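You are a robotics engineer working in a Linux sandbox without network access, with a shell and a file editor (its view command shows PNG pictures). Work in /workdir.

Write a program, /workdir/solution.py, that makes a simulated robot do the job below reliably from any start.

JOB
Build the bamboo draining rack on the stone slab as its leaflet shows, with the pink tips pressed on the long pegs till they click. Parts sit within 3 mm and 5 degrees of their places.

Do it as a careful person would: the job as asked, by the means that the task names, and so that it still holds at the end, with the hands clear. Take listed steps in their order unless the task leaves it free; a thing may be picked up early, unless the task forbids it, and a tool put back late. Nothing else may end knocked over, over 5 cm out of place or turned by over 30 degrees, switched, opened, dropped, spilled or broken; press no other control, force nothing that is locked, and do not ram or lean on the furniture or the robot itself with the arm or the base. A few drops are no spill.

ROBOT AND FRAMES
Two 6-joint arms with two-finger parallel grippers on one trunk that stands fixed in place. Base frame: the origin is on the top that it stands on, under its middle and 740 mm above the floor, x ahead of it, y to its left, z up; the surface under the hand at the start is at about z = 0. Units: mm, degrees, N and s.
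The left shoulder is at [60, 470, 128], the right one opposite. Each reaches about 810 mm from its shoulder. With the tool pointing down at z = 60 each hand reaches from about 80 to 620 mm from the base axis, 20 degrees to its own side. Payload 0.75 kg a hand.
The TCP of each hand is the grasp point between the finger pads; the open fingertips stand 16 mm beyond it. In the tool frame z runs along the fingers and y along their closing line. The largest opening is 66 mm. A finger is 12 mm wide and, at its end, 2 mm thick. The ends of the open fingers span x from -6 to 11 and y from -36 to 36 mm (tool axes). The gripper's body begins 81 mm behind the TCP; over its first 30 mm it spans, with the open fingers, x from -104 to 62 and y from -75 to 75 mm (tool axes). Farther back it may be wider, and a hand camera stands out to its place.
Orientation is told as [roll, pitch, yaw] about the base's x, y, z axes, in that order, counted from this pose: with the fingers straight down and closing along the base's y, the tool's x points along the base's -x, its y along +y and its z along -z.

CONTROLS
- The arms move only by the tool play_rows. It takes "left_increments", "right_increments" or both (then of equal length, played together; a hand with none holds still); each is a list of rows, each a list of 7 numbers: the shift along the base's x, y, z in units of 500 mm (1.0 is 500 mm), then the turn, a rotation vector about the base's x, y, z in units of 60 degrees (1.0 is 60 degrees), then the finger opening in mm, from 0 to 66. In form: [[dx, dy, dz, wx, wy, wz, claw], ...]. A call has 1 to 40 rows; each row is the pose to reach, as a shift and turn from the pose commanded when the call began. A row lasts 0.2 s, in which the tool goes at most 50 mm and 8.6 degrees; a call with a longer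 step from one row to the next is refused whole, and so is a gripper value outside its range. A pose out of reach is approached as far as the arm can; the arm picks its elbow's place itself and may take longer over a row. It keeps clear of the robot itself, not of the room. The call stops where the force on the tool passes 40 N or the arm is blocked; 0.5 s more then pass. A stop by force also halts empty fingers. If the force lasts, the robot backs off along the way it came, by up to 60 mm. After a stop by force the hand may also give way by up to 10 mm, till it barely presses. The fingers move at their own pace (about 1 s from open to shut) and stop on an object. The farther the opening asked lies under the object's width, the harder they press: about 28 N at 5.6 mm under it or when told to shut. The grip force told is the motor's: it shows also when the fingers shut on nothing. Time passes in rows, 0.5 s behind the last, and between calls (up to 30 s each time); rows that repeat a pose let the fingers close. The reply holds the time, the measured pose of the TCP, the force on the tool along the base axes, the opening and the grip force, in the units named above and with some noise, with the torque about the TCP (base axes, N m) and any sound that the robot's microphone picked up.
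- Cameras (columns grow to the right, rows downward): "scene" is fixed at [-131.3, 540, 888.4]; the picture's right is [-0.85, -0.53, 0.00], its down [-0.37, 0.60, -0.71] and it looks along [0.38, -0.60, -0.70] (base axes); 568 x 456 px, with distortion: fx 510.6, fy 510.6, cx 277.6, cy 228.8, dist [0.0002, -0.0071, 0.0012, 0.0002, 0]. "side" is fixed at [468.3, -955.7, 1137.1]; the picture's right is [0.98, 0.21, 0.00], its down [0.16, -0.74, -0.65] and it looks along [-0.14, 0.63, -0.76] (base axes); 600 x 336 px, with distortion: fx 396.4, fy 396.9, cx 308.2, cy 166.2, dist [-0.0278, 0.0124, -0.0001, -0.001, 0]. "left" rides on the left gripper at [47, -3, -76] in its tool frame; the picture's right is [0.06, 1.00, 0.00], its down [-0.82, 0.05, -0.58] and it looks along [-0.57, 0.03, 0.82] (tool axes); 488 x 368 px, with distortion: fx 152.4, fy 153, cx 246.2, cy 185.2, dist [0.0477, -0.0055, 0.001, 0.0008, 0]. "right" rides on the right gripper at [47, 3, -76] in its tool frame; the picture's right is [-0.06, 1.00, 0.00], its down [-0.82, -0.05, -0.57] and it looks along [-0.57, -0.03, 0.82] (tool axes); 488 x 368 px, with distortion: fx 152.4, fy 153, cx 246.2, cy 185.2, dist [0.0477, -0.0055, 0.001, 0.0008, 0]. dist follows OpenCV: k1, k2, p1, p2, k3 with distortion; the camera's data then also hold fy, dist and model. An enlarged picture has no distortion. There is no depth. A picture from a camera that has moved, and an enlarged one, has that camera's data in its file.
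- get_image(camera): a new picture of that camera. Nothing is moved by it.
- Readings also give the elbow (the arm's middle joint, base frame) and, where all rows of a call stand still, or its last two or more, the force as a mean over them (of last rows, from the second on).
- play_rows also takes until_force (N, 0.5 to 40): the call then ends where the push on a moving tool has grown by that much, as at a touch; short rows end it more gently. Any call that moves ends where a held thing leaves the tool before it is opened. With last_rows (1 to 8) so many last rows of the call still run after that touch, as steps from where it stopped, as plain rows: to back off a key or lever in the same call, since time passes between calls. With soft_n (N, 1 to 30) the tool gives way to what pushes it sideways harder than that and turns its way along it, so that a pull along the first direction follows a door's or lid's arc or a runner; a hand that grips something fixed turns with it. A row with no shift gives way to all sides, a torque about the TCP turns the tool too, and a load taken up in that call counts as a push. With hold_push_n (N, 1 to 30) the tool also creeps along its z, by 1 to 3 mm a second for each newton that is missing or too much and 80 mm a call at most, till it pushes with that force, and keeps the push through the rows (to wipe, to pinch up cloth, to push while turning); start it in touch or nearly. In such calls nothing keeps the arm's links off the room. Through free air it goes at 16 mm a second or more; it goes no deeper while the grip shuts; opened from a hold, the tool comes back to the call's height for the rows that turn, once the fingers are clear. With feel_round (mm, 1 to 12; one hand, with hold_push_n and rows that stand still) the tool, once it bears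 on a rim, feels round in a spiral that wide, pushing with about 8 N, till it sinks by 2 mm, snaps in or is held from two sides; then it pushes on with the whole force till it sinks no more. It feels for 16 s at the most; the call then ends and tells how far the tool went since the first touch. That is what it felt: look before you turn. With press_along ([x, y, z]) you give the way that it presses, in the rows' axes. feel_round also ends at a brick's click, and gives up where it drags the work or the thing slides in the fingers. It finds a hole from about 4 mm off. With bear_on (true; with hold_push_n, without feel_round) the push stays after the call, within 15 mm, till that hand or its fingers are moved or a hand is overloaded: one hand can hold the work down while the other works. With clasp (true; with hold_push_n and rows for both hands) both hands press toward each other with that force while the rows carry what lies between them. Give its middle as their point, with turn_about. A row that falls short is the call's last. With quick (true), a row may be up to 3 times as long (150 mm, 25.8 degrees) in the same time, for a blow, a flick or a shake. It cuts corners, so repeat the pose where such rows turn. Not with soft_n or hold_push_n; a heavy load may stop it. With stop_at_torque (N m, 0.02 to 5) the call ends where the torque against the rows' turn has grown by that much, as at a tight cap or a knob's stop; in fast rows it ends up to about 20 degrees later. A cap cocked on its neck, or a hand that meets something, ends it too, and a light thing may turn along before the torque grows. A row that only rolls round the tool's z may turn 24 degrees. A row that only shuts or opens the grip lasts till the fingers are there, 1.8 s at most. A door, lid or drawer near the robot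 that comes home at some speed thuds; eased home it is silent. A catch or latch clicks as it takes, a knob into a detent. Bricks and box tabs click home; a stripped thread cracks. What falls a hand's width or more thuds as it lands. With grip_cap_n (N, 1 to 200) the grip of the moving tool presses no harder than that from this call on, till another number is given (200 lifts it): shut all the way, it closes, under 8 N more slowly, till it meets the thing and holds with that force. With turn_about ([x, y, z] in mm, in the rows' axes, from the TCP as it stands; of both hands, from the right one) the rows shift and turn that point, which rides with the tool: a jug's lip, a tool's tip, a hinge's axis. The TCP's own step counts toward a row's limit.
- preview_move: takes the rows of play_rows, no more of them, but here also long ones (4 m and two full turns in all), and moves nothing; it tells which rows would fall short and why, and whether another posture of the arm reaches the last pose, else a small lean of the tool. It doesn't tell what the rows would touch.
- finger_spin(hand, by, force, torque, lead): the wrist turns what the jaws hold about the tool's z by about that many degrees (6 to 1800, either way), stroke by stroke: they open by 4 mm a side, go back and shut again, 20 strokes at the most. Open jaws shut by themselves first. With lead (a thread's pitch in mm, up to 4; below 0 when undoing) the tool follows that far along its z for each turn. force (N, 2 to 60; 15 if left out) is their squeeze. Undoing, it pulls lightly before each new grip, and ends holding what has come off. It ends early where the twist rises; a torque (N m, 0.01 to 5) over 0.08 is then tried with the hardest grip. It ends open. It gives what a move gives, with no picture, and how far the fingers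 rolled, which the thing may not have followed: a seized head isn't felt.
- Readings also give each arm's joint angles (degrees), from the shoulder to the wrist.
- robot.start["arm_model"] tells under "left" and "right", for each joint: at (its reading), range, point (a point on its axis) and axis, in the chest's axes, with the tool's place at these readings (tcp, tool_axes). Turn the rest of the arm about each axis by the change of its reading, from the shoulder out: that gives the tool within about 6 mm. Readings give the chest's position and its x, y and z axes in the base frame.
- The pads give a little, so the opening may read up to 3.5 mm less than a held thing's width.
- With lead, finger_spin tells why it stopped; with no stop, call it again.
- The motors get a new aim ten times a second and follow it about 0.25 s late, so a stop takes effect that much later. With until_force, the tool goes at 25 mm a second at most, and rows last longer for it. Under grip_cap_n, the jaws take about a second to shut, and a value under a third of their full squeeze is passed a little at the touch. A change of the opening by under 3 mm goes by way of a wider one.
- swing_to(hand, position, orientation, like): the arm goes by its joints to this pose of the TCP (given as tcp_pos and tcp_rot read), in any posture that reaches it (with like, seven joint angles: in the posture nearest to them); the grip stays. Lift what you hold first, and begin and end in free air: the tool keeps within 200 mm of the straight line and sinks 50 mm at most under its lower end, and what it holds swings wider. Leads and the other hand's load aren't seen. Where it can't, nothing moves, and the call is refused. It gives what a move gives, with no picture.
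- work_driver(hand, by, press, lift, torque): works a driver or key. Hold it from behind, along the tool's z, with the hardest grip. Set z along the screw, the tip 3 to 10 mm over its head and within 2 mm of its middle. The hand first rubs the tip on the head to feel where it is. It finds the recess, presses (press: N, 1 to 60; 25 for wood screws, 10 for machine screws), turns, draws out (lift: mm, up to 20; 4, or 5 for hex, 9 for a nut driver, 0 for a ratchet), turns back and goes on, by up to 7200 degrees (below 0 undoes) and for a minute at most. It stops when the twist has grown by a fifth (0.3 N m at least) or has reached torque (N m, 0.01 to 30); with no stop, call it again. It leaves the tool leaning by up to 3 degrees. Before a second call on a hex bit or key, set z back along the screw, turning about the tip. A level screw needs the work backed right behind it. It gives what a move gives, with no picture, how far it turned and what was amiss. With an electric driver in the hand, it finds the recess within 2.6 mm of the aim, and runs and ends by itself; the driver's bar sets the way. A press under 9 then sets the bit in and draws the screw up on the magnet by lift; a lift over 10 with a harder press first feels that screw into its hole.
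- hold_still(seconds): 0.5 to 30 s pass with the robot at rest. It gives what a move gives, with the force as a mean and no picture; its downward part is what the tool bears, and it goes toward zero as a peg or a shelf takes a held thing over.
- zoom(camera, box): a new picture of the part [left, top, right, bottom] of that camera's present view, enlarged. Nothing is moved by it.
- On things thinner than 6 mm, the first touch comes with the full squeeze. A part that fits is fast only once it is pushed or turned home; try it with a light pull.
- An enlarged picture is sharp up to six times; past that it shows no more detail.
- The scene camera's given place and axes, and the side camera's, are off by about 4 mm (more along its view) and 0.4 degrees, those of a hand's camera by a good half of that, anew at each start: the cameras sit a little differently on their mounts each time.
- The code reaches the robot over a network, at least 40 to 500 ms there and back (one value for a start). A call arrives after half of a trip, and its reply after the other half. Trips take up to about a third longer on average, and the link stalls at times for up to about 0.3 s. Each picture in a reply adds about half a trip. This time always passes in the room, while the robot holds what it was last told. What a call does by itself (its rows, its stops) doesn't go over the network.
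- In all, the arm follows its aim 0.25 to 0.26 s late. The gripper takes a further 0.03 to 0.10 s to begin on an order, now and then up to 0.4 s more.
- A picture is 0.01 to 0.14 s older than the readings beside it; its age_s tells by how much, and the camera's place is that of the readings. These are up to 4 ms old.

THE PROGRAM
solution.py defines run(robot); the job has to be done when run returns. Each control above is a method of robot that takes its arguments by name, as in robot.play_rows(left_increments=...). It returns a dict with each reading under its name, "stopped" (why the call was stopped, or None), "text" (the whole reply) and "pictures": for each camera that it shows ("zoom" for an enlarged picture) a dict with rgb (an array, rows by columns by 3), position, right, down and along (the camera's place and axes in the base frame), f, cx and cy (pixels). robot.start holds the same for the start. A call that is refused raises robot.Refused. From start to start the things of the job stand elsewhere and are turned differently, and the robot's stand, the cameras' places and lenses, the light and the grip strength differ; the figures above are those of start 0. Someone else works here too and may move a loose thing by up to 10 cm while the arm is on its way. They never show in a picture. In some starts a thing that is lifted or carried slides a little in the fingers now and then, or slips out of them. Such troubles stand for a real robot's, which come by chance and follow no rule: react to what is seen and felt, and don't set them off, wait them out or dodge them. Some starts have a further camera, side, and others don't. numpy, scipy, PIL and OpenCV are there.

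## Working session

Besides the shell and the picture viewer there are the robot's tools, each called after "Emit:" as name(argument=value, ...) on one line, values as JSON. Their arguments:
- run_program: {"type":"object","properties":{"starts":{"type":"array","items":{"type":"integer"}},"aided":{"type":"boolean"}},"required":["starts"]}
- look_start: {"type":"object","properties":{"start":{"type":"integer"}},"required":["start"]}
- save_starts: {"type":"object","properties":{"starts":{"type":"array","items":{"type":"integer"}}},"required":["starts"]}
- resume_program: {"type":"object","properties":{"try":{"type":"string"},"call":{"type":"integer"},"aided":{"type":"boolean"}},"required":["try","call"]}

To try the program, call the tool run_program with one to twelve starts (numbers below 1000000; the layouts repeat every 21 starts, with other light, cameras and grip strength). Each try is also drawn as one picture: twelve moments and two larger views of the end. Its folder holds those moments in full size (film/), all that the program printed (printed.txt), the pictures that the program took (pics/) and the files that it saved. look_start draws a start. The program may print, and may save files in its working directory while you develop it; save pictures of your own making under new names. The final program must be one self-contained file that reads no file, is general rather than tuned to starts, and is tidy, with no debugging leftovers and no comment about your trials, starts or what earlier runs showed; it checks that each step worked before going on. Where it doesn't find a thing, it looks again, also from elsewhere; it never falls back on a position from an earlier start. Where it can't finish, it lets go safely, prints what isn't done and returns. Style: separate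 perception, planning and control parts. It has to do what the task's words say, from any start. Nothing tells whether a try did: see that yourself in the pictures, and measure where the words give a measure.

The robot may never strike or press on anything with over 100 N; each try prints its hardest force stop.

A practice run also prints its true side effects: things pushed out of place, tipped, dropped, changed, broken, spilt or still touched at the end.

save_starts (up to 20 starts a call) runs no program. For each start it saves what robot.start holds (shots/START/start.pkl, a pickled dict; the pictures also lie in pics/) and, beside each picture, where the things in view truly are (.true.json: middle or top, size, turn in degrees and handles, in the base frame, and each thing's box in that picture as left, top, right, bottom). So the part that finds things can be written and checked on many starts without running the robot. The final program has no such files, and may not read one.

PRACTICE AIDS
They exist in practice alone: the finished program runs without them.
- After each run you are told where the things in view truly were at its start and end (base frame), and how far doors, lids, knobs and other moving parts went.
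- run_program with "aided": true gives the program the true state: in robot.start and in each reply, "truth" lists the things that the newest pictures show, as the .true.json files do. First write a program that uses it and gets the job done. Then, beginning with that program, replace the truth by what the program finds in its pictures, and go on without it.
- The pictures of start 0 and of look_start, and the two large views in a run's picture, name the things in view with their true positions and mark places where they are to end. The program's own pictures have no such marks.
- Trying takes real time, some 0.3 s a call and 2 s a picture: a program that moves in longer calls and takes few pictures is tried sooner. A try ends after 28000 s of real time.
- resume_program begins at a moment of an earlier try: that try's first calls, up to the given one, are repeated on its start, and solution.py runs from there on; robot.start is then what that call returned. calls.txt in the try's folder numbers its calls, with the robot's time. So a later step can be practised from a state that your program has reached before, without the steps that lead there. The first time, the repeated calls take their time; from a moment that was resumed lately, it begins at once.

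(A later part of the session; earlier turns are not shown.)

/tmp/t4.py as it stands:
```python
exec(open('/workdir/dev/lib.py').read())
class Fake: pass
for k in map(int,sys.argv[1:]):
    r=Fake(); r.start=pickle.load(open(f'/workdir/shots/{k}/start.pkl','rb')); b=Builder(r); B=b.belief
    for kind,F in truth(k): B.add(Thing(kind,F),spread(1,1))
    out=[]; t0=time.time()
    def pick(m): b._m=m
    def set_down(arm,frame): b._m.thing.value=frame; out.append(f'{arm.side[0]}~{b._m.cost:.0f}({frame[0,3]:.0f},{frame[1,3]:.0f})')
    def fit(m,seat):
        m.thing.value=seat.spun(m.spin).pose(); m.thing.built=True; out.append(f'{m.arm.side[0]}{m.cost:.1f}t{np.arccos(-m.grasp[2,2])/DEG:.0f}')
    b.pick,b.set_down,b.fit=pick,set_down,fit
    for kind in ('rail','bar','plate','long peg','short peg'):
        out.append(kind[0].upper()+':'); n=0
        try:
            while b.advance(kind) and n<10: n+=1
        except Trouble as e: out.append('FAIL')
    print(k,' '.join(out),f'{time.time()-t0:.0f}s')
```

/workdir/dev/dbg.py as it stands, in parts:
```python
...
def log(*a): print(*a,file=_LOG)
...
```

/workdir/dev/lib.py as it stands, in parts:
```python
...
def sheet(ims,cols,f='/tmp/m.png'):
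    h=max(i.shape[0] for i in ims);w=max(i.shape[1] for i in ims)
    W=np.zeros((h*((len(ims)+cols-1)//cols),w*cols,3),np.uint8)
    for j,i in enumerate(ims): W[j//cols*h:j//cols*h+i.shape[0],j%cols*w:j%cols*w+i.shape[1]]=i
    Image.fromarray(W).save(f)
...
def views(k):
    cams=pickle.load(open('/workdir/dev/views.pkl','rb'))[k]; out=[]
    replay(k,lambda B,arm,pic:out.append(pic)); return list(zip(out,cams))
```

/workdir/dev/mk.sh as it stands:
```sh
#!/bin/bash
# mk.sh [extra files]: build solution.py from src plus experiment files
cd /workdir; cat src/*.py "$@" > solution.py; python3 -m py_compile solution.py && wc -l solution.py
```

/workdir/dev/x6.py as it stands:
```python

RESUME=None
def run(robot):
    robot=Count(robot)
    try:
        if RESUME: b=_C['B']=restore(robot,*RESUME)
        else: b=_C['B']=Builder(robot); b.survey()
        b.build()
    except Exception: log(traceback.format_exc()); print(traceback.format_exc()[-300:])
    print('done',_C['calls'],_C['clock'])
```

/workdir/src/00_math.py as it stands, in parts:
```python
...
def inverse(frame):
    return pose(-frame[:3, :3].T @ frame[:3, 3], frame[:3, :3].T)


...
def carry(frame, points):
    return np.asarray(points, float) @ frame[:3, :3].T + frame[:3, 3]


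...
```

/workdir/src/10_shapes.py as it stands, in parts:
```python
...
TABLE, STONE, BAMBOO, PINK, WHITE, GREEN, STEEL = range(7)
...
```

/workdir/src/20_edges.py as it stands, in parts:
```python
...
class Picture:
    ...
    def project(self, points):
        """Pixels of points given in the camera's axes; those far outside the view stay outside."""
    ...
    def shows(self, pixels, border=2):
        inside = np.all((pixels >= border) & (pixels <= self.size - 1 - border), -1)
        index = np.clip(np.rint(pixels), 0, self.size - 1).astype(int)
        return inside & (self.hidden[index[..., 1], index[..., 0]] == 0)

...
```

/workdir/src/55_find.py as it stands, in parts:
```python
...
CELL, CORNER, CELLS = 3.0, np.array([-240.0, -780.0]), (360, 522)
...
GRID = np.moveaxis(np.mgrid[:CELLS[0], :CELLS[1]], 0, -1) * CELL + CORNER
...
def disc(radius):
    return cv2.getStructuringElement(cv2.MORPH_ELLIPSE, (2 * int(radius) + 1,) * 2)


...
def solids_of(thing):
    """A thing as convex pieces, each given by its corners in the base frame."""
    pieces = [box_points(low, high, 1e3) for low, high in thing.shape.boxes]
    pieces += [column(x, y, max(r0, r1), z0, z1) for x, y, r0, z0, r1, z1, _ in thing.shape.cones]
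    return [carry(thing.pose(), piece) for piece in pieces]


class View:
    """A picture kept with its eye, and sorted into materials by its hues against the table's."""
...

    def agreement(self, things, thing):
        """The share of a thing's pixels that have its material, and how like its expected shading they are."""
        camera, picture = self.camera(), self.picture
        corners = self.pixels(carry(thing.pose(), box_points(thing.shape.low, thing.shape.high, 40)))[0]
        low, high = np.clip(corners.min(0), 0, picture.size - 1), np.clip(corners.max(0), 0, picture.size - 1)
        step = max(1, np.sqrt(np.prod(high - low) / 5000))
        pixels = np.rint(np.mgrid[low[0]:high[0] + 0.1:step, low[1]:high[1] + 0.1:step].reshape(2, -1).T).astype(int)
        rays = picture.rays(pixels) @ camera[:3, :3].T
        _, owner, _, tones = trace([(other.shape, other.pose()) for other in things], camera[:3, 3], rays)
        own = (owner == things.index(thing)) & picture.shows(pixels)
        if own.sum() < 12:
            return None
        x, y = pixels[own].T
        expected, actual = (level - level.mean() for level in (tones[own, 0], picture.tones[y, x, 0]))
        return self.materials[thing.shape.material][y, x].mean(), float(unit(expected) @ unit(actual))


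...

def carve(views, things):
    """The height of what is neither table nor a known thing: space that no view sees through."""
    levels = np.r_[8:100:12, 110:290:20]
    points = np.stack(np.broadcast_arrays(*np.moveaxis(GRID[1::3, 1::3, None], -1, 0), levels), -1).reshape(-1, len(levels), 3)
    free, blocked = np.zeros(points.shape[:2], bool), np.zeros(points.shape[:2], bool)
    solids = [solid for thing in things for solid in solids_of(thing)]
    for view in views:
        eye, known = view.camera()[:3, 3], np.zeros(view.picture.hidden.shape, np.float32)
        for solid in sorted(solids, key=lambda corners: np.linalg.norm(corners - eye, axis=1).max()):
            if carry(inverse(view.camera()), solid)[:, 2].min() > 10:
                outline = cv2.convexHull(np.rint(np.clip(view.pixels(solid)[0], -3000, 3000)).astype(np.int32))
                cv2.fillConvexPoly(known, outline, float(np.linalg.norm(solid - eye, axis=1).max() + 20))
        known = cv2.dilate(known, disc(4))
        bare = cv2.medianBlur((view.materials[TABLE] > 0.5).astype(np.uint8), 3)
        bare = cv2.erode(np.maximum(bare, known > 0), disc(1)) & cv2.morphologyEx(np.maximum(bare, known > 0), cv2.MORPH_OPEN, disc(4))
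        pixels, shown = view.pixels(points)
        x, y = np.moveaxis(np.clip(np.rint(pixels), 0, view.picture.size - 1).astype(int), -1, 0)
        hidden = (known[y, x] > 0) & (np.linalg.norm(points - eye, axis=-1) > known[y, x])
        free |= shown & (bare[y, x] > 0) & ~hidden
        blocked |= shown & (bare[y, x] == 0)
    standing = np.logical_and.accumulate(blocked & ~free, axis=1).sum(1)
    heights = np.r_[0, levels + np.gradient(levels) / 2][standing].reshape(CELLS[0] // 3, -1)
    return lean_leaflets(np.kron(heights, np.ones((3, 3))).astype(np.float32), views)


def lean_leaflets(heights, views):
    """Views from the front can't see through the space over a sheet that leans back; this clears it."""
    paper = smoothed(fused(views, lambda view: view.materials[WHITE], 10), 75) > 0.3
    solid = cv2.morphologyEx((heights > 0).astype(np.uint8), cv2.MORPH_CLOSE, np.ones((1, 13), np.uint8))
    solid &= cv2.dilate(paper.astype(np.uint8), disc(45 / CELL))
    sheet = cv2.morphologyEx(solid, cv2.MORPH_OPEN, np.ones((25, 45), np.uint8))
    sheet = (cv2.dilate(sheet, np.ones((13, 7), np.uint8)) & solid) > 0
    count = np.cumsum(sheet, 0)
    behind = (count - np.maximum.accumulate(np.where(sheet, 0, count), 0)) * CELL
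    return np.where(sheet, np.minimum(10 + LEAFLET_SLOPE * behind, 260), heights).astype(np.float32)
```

View /tmp/m.png

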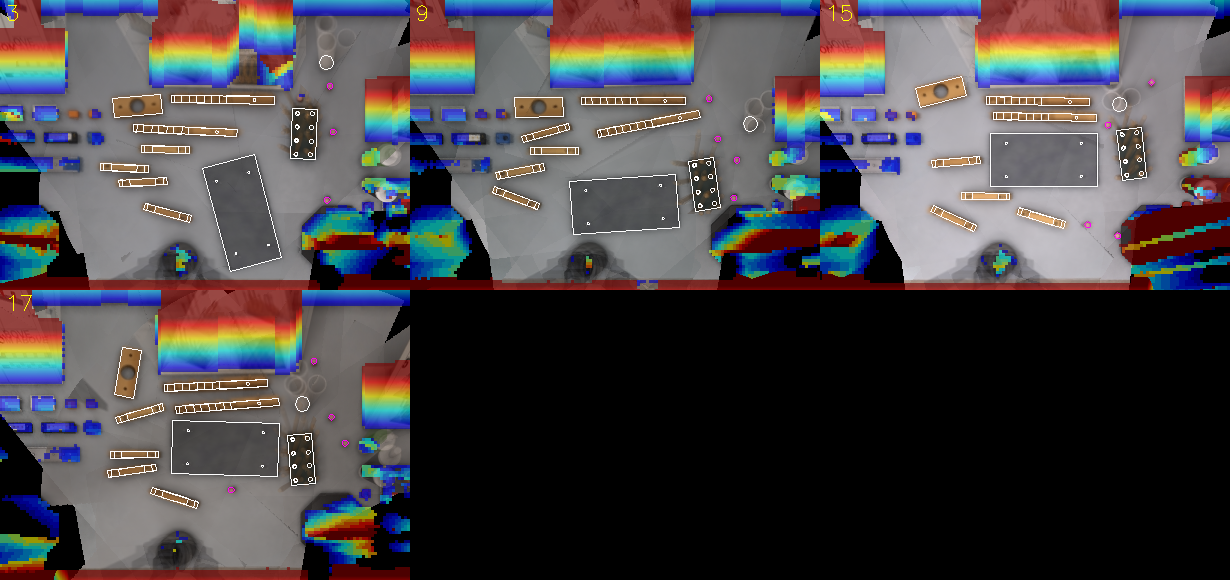

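```bash
cd /workdir; cat > /tmp/t9.py <<'E'
exec(open('/workdir/dev/lib.py').read())
class FE:
    def __init__(s,c): s.c=c
    def stance(s): return None
    def camera_at(s,q): return s.c
ims=[]
for k,js in ((17,(0,1,6,7)),(3,(3,4,5,6))):
    V=views(k); W=[View(FE(c),p) for p,c in V]; print(k,np.array([w.table for w in W]).T)
    for j in js:
        w=W[j]; im=w.picture.rgb.copy(); m=(w.materials[TABLE]>.5)&(w.picture.hidden==0); im[m,1]=np.minimum(im[m,1].astype(int)+50,255); ims.append(im[:250,40:450])
sheet(ims,4)
E
python3 /tmp/t9.py
```

```text
17 [[ 2.36  2.4   2.4   2.37  2.4   2.37  2.31  2.47  2.48  2.38  2.42  2.45  2.45]
 [ 0.06  0.06  0.06  0.07  0.07  0.06  0.06  0.06  0.02  0.01  0.01  0.01  0.01]
 [-0.01 -0.01 -0.01 -0.02 -0.02 -0.01 -0.01 -0.01 -0.   -0.   -0.   -0.   -0.  ]]
3 [[ 2.49  2.43  2.46  2.46  2.46  2.44  2.43  2.45  2.45  2.43  2.42  2.46  2.45]
 [ 0.    0.   -0.    0.    0.    0.01  0.01  0.   -0.01 -0.01 -0.02 -0.02 -0.02]
 [-0.02 -0.02 -0.02 -0.02 -0.02 -0.02 -0.02 -0.02 -0.01 -0.01 -0.01 -0.01 -0.01]]
```

View /tmp/m.png

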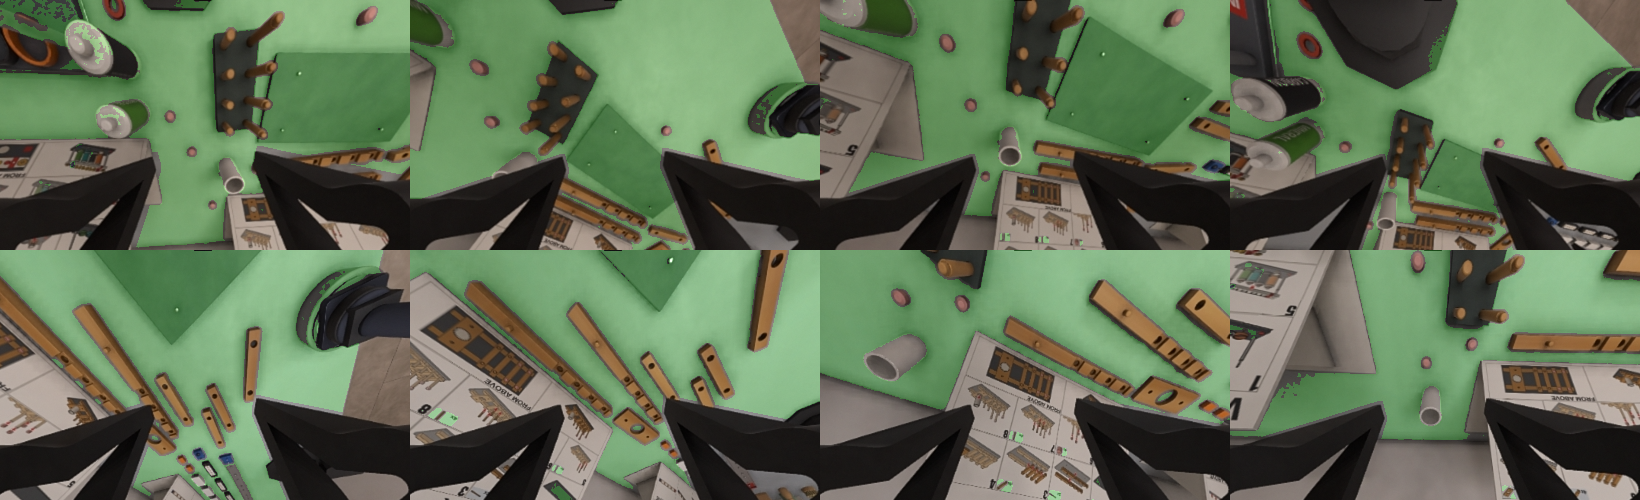

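```bash
cd /workdir; python3 - <<'E'
p='/workdir/src/55_find.py'; s=open(p).read()
a=s.index("def carve("); b=s.index("def lean_leaflets")
s=s[:a]+'''def carve(views, things):
    """The height of what is neither table nor a known thing: space that no view sees through."""
    levels = np.r_[8:100:12, 110:290:20]
    points = np.stack(np.broadcast_arrays(*np.moveaxis(GRID[1::3, 1::3, None], -1, 0), levels), -1).reshape(-1, len(levels), 3)
    free, blocked = np.zeros(points.shape[:2], bool), np.zeros(points.shape[:2], bool)
    for view in views:
        depth, borne_out = view.silhouettes(things)
        bare = cv2.medianBlur((view.materials[TABLE] > 0.5).astype(np.uint8), 3)
        bare = cv2.erode(cv2.morphologyEx(np.where(depth > 0, borne_out, bare) | bare, cv2.MORPH_OPEN, disc(4)), disc(1))
        pixels, shown = view.pixels(points)
        x, y = np.moveaxis(np.clip(np.rint(pixels), 0, view.picture.size - 1).astype(int), -1, 0)
        behind = (depth[y, x] > 0) & (np.linalg.norm(points - view.camera()[:3, 3], axis=-1) > depth[y, x])
        free |= shown & (bare[y, x] > 0) & ~behind
        blocked |= shown & (bare[y, x] == 0) & (depth[y, x] == 0)
    standing = np.logical_and.accumulate(blocked & ~free, axis=1).sum(1)
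    heights = np.r_[0, levels + np.gradient(levels) / 2][standing].reshape(CELLS[0] // 3, -1)
    return lean_leaflets(np.kron(heights, np.ones((3, 3))), views)


'''+s[b:]
s=s.replace('''    def agreement(self''','''    def silhouettes(self, things):
        """Where known things are in the picture: the distance to their far side, and where their material shows."""
        camera, depth = self.camera(), np.zeros(self.picture.hidden.shape, np.float32)
        borne_out = np.zeros(depth.shape, np.uint8)
        for thing in things:
            own = np.zeros_like(depth)
            for solid in solids_of(thing):
                seen = carry(inverse(camera), solid)
                if seen[:, 2].min() > 10:
                    outline = np.rint(np.clip(self.picture.project(seen), -3000, 3000)).astype(np.int32)
                    cv2.fillConvexPoly(own, cv2.convexHull(outline), float(np.linalg.norm(seen, axis=1).max() + 20))
            borne_out |= (own > 0) & (self.materials[thing.shape.material] > 0.4)
            depth = np.maximum(depth, own)
        return cv2.dilate(depth, disc(4)), cv2.dilate(borne_out, disc(4))

    def agreement(self''')
s=s.replace("np.where(depth > 0, borne_out, bare) | bare","borne_out | bare")
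open(p,'w').write(s)
E
python3 dev/det.py 3 17 | cut -c1-150;  dev/mk.sh dev/dbg.py dev/x6.py
cp /tmp/t4.py dev/dry.py
```

```text
3 late [] missing [] err 4.6 0.7 [] low 0.74 false {} 0.66 0.45 | 1.19 1.15 1.11 1.11 0.95 5+10+4s
17 late [] missing [] err 7.4 0.8 [] low 0.73 false {} 0.63 0.46 | 1.16 1.15 1.14 1.08 6+10+4s
2132 solution.py
```

View /tmp/m.png

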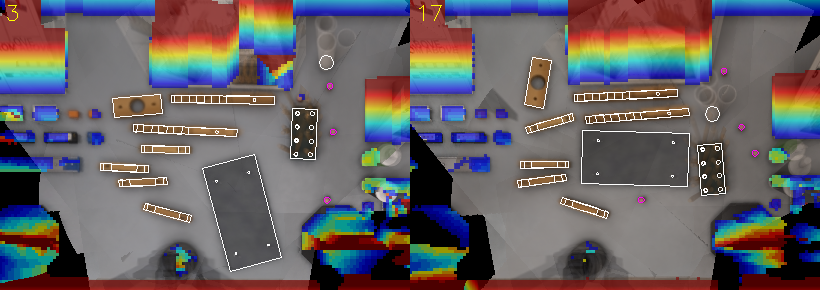

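Emit:
run_program(starts=[5,13], aided=true)

```text
start 5: the program ran to its end; ended at 0 s after 0 calls; force stops 0; side effects: none; picture: runs/014_start5/film.png
truly, at the start (base frame, mm): drip slab middle [300.0, -135.0, 11.0], turned -90.0 degrees; notched rail middle [418.0, -200.0, 19.0], turned -89.0 degrees; notched rail middle [484.0, -171.0, 19.0], turned -86.0 degrees; cross bar middle [216.0, 148.0, 10.0], turned -18.0 degrees; cross bar middle [282.0, 131.0, 10.0], turned -176.0 degrees; cross bar middle [52.0, 158.0, 10.0], turned 18.0 degrees; cross bar middle [358.0, 114.0, 10.0], turned 2.0 degrees; long peg middle [248.0, -361.0, 69.0], turned -91.0 degrees; long peg middle [289.0, -361.0, 69.0], turned -91.0 degrees; long peg middle [330.0, -362.0, 69.0], turned -91.0 degrees; long peg middle [371.0, -363.0, 69.0], turned -91.0 degrees; short peg middle [247.0, -405.0, 46.0], turned -91.0 degrees; short peg middle [288.0, -405.0, 46.0], turned -91.0 degrees; short peg middle [329.0, -406.0, 46.0], turned -91.0 degrees; short peg middle [370.0, -407.0, 46.0], turned -91.0 degrees; cup plate middle [457.0, 86.0, 7.0], turned -13.0 degrees
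truly, at the end (base frame, mm): drip slab middle [300.0, -135.0, 11.0], turned -90.0 degrees; notched rail middle [418.0, -200.0, 19.0], turned -89.0 degrees; notched rail middle [484.0, -171.0, 19.0], turned -86.0 degrees; cross bar middle [216.0, 148.0, 10.0], turned -18.0 degrees; cross bar middle [282.0, 131.0, 10.0], turned -176.0 degrees; cross bar middle [52.0, 158.0, 10.0], turned 18.0 degrees; cross bar middle [358.0, 114.0, 10.0], turned 2.0 degrees; long peg middle [248.0, -361.0, 69.0], turned -91.0 degrees; long peg middle [289.0, -361.0, 69.0], turned -91.0 degrees; long peg middle [330.0, -362.0, 69.0], turned -91.0 degrees; long peg middle [371.0, -363.0, 69.0], turned -91.0 degrees; short peg middle [247.0, -405.0, 46.0], turned -91.0 degrees; short peg middle [288.0, -405.0, 46.0], turned -91.0 degrees; short peg middle [329.0, -406.0, 46.0], turned -91.0 degrees; short peg middle [370.0, -407.0, 46.0], turned -91.0 degrees; cup plate middle [457.0, 86.0, 7.0], turned -13.0 degrees
teps = [step for step in (6, 16, 32, 55, 85, 120, 160, 200, 240, 280) if step < height] + [height] * (height > 3)
                                                                                               ~~~~~~~~~^~~~~~~~~~~~~~
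TypeError: can't multiply sequence by non-int of type 'numpy.bool'

done 0 0

start 13: the program ran to its end; ended at 0 s after 0 calls; force stops 0; side effects: none; picture: runs/014_start13/film.png
truly, at the start (base frame, mm): drip slab middle [310.0, -129.0, 11.0], turned -90.0 degrees; notched rail middle [430.0, -143.0, 19.0], turned -92.0 degrees; notched rail middle [494.0, -153.0, 19.0], turned -89.0 degrees; cross bar middle [137.0, 213.0, 10.0], turned -155.0 degrees; cross bar middle [259.0, 164.0, 10.0], turned 22.0 degrees; cross bar middle [104.0, 12.0, 10.0], turned -163.0 degrees; cross bar middle [401.0, 140.0, 10.0], turned 13.0 degrees; long peg middle [185.0, -324.0, 69.0], turned -104.0 degrees; long peg middle [224.0, -333.0, 69.0], turned -104.0 degrees; long peg middle [264.0, -343.0, 69.0], turned -104.0 degrees; long peg middle [304.0, -353.0, 69.0], turned -104.0 degrees; short peg middle [174.0, -367.0, 46.0], turned -104.0 degrees; short peg middle [214.0, -376.0, 46.0], turned -104.0 degrees; short peg middle [254.0, -386.0, 46.0], turned -104.0 degrees; short peg middle [294.0, -395.0, 46.0], turned -104.0 degrees; cup plate middle [522.0, 166.0, 7.0], turned -82.0 degrees
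truly, at the end (base frame, mm): drip slab middle [310.0, -129.0, 11.0], turned -90.0 degrees; notched rail middle [430.0, -143.0, 19.0], turned -92.0 degrees; notched rail middle [494.0, -153.0, 19.0], turned -89.0 degrees; cross bar middle [137.0, 213.0, 10.0], turned -155.0 degrees; cross bar middle [259.0, 164.0, 10.0], turned 22.0 degrees; cross bar middle [104.0, 12.0, 10.0], turned -163.0 degrees; cross bar middle [401.0, 140.0, 10.0], turned 13.0 degrees; long peg middle [185.0, -324.0, 69.0], turned -104.0 degrees; long peg middle [224.0, -333.0, 69.0], turned -104.0 degrees; long peg middle [264.0, -343.0, 69.0], turned -104.0 degrees; long peg middle [304.0, -353.0, 69.0], turned -104.0 degrees; short peg middle [174.0, -367.0, 46.0], turned -104.0 degrees; short peg middle [214.0, -376.0, 46.0], turned -104.0 degrees; short peg middle [254.0, -386.0, 46.0], turned -104.0 degrees; short peg middle [294.0, -395.0, 46.0], turned -104.0 degrees; cup plate middle [522.0, 166.0, 7.0], turned -82.0 degrees
teps = [step for step in (6, 16, 32, 55, 85, 120, 160, 200, 240, 280) if step < height] + [height] * (height > 3)
                                                                                               ~~~~~~~~~^~~~~~~~~~~~~~
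TypeError: can't multiply sequence by non-int of type 'numpy.bool'

done 0 0
```

```bash
cd /workdir; wc -l src/*; cat dev/mk.sh; cat dev/dbg.py; cat dev/x6.py
```

```text
   91 src/00_math.py
  236 src/10_shapes.py
  168 src/20_edges.py
   72 src/30_chain.py
  248 src/40_belief.py
  159 src/50_eyes.py
  253 src/55_find.py
  126 src/57_scene.py
   75 src/60_room.py
  149 src/65_grasps.py
  125 src/70_arm.py
  310 src/80_job.py
 2012 total
#!/bin/bash
# mk.sh [extra files]: build solution.py from src plus experiment files
cd /workdir; cat src/*.py "$@" > solution.py; python3 -m py_compile solution.py && wc -l solution.py

import pickle,os,time,traceback,io
np.set_printoptions(precision=2,suppress=True,linewidth=170)
_LOG=open('log.txt','w',buffering=1); _N=[0]; _C={'calls':0,'clock':0,'truth':None,'B':None}
def log(*a): print(*a,file=_LOG)
def tw(T): return to_twist(T)/spread(1,1)
def truth_of(things):
    out=[];pegs=[]
    for t in things:
        n=t['name'];c=t['centre'];y=t['yaw']*DEG
        kind={'drip slab':'slab','notched rail':'rail','cross bar':'bar','cup plate':'plate','chopstick cup':'cup','peg tip':'tip'}.get(n,n)
        if kind not in SHAPES: continue
        if kind in('bar','plate'): y+=np.pi/2
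        out.append([kind,flat(c[0],c[1],t['foot_top_z'][0],y)])
        if 'peg' in kind: pegs.append((c[0],c[1],y))
    if len(pegs)==8:
        m=np.mean(pegs,0); out.append(['holder',flat(m[0],m[1],0,m[2]+np.pi/2)])
    return out
_STD=('clock','left','right','chest')
class Count:
    def __init__(s,r): s.r=r; s.start=r.start; s.Refused=r.Refused
    def __getattr__(s,n):
        def f(**k):
            r=getattr(s.r,n)(**k); _C['calls']+=1; _C['clock']=r.get('clock',_C['clock'])
            if r.get('truth') and n!='play_rows': _C['truth']=r['truth']
            if n=='play_rows':
                extra=[l for l in r['text'].split('\n') if l and not l.startswith(_STD)]
                if extra or r['stopped']: log('   !!',_C['calls'],r['stopped'],extra)
            return r
        return f
_obs=Eye.observe
def _observe(self,picture,things,*a,**k):
    things=list(things); t=time.process_time(); r=_obs(self,picture,things,*a,**k); t=time.process_time()-t
    _N[0]=_C['calls']; k=1.3
    im=cv2.resize(picture.rgb,None,fx=k,fy=k,interpolation=cv2.INTER_CUBIC)
    m=cv2.resize(picture.hidden,None,fx=k,fy=k,interpolation=cv2.INTER_NEAREST)>0
    im[m,2]=np.minimum(im[m,2].astype(int)+60,255)
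    things=[x for x in things if x in self.belief.things]
    e=self.belief.edges(picture,self.node,things) if things else []
    if len(e):
        off,st=e.search(4); met=np.any((st>0)&(np.abs(off)<.4+2.2*e.noise[:,None]),1)
        for px,ok in zip(e.pixels,met): cv2.circle(im,tuple((((px+.5)*k-.5)*16).astype(int)),16,(0,255,0) if ok else (255,0,0),-1,cv2.LINE_AA,4)
    cv2.putText(im,str(_N[0]),(4,im.shape[0]-8),0,.6,(255,255,0))
    os.makedirs('ov',exist_ok=True); cv2.imwrite(f'ov/{_N[0]:03}.jpg',im[...,::-1])
    short={'long peg':'L','short peg':'S'}
    log(f'    look {_N[0]} {self.name[0]} f{picture.focal[0]:.0f} {t:.1f}s',' '.join(f'{short.get(x.kind,x.kind[:2])}{min(9,int(v*10))}' for x,v in r.items()))
    return r
Eye.observe=_observe
def _true_err(thing):
    if not _C['truth']: return ''
    c=carry(thing.pose(),thing.shape.middle); best=None
    for t in _C['truth']:
        if {'drip slab':'slab','notched rail':'rail','cross bar':'bar','cup plate':'plate','chopstick cup':'cup','peg tip':'tip'}.get(t['name'],t['name'])==thing.kind:
            d=np.array(t['centre'][:2])-c[:2]
            if best is None or np.hypot(*d)<np.hypot(*best[0]): best=(d,t['foot_top_z'])
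    return '' if best is None else f'true-belief {best[0]} z{best[1]}'
def _state():
    b=_C['B']; arm=b.busy
    if arm is None: return ''
    s=f'w{arm.width():.1f} F{np.round(arm.force())}'
    if arm.held and _C.get('seat'): s+=f' err{tw(inverse(_C["seat"].pose())@arm.held.pose())}'
    else: s+=f' off{(arm.tool()[:3,3]-arm.tool_at(arm.aim)[:3,3])}'
    return s
def _wrap(cls,name,before=None,after=None):
    raw=cls.__dict__[name]; static=isinstance(raw,staticmethod); f=raw.__func__ if static else raw
    def g(*a,**k):
        if before: before(*a,**k)
        r=f(*a,**k)
        if after: after(r,*a,**k)
        return r
    setattr(cls,name,staticmethod(g) if static else g)
def _mv(m): return f'{m.arm.side} {m.thing.kind} at {m.thing.pose()[:3,3].round()} cost {m.cost:.1f} tilt {np.arccos(-m.grasp[2,2])/DEG:.0f} yaw {yaw_of(m.thing.pose()@m.grasp@pose(rotation=TOOL_DOWN))/DEG:.0f} spin {m.spin/DEG:.0f}'
_wrap(Builder,'pick',lambda s,m:(_C.update(seat=None),log(f'PICK c{_C["calls"]} t{_C["clock"]:.0f}',_mv(m))),lambda r,s,m:log('  held',tw(m.thing.value@m.grasp),_state()))
_wrap(Builder,'insert',lambda s,a,seat:(_C.update(seat=seat),log(' INSERT',seat.frame[:3,3],f'stretch {a.chain.stretch(a.tool()):.2f}',_state())),lambda r,*a:log('  inserted',r,_state()))
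_wrap(Builder,'release',None,lambda r,*a:log('  released'))
_wrap(Builder,'set_down',lambda s,a,f:log(' SETDOWN',f[:3,3],yaw_of(f)/DEG))
_wrap(Builder,'lower',None,lambda r,arm,g,a,b,p:log(f'   lower {b}',_state()))
_wrap(Builder,'feel_round',None,lambda r,*a:log('   feel',_state()))
_wrap(Arm,'glide',None,lambda r,*a,**k:log('   glide',_state()))
def _played(r,arm,j):
    if _C.get('pressing'): log('   press',_state(),(arm.aim-arm.linkage.q)/DEG)
_wrap(Arm,'play',None,_played)
_wrap(Builder,'press',lambda *a:_C.update(pressing=1),lambda *a:_C.update(pressing=0))
_put=Belief.put
def _put2(self,node,parent,value,*a,**k):
    if parent is not None and node.parent is parent and isinstance(parent,Thing): log('  RESULT',node.kind,tw(inverse(value)@node.value),_true_err(node))
    _put(self,node,parent,value,*a,**k)
Belief.put=_put2
class _P(pickle.Pickler):
    def persistent_id(s,o):
        if isinstance(o,Count): return ('robot',0)
        if isinstance(o,np.ndarray) and o.ndim==3 and o.size>3e5: return ('none',0)
        if isinstance(o,Shape): return ('shape',[k for k,v in SHAPES.items() if v is o][0])
        if isinstance(o,type) and globals().get(o.__name__) is o: return ('cls',o.__name__)
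class _U(pickle.Unpickler):
    def persistent_load(s,p): return {'none':lambda:None,'robot':lambda:s.robot,'shape':lambda:SHAPES[p[1]],'cls':lambda:globals()[p[1]]}[p[0]]()
def checkpoint(b,*a):
    os.makedirs('ck',exist_ok=True)
    for e in [a.eye for a in b.arms]+b.eyes: e.wide.maps={}
    for arm in b.arms: arm.reply={k:v for k,v in arm.reply.items() if k!='pictures'}
    with open(f'ck/{_C["calls"]}.pkl','wb') as f: _P(f).dump(b)
    log(f'== checkpoint {_C["calls"]} {a}')
def restore(robot,run,n):
    u=_U(open(f'/workdir/runs/{run}/ck/{n}.pkl','rb')); u.robot=robot; _C['calls']=n; return u.load()
_wrap(Builder,'advance',checkpoint)
_wrap(Scene,'merit',None,lambda r,s,root,f,v:log('   merit',root.kind,f[:2,3],r))
_wrap(Builder,'seek',lambda s,t:log('SEEK',t.kind,t.pose()[:3,3]),lambda r,s,t:log(' FOUND',t.pose()[:3,3]))
def _surveyed(r,b):
    log('SURVEYED missing',b.scene.missing(COUNTS)); im=cv2.applyColorMap(np.clip(b.planner.terrain().grown[0],0,255).astype(np.uint8),cv2.COLORMAP_JET); cv2.imwrite('terrain.png',im[::-1,::-1])
_wrap(Builder,'survey',None,_surveyed)

RESUME=None
def run(robot):
    robot=Count(robot)
    try:
        if RESUME: b=_C['B']=restore(robot,*RESUME)
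        else: b=_C['B']=Builder(robot); b.survey()
        b.build()
    except Exception: log(traceback.format_exc()); print(traceback.format_exc()[-300:])
    print('done',_C['calls'],_C['clock'])
```

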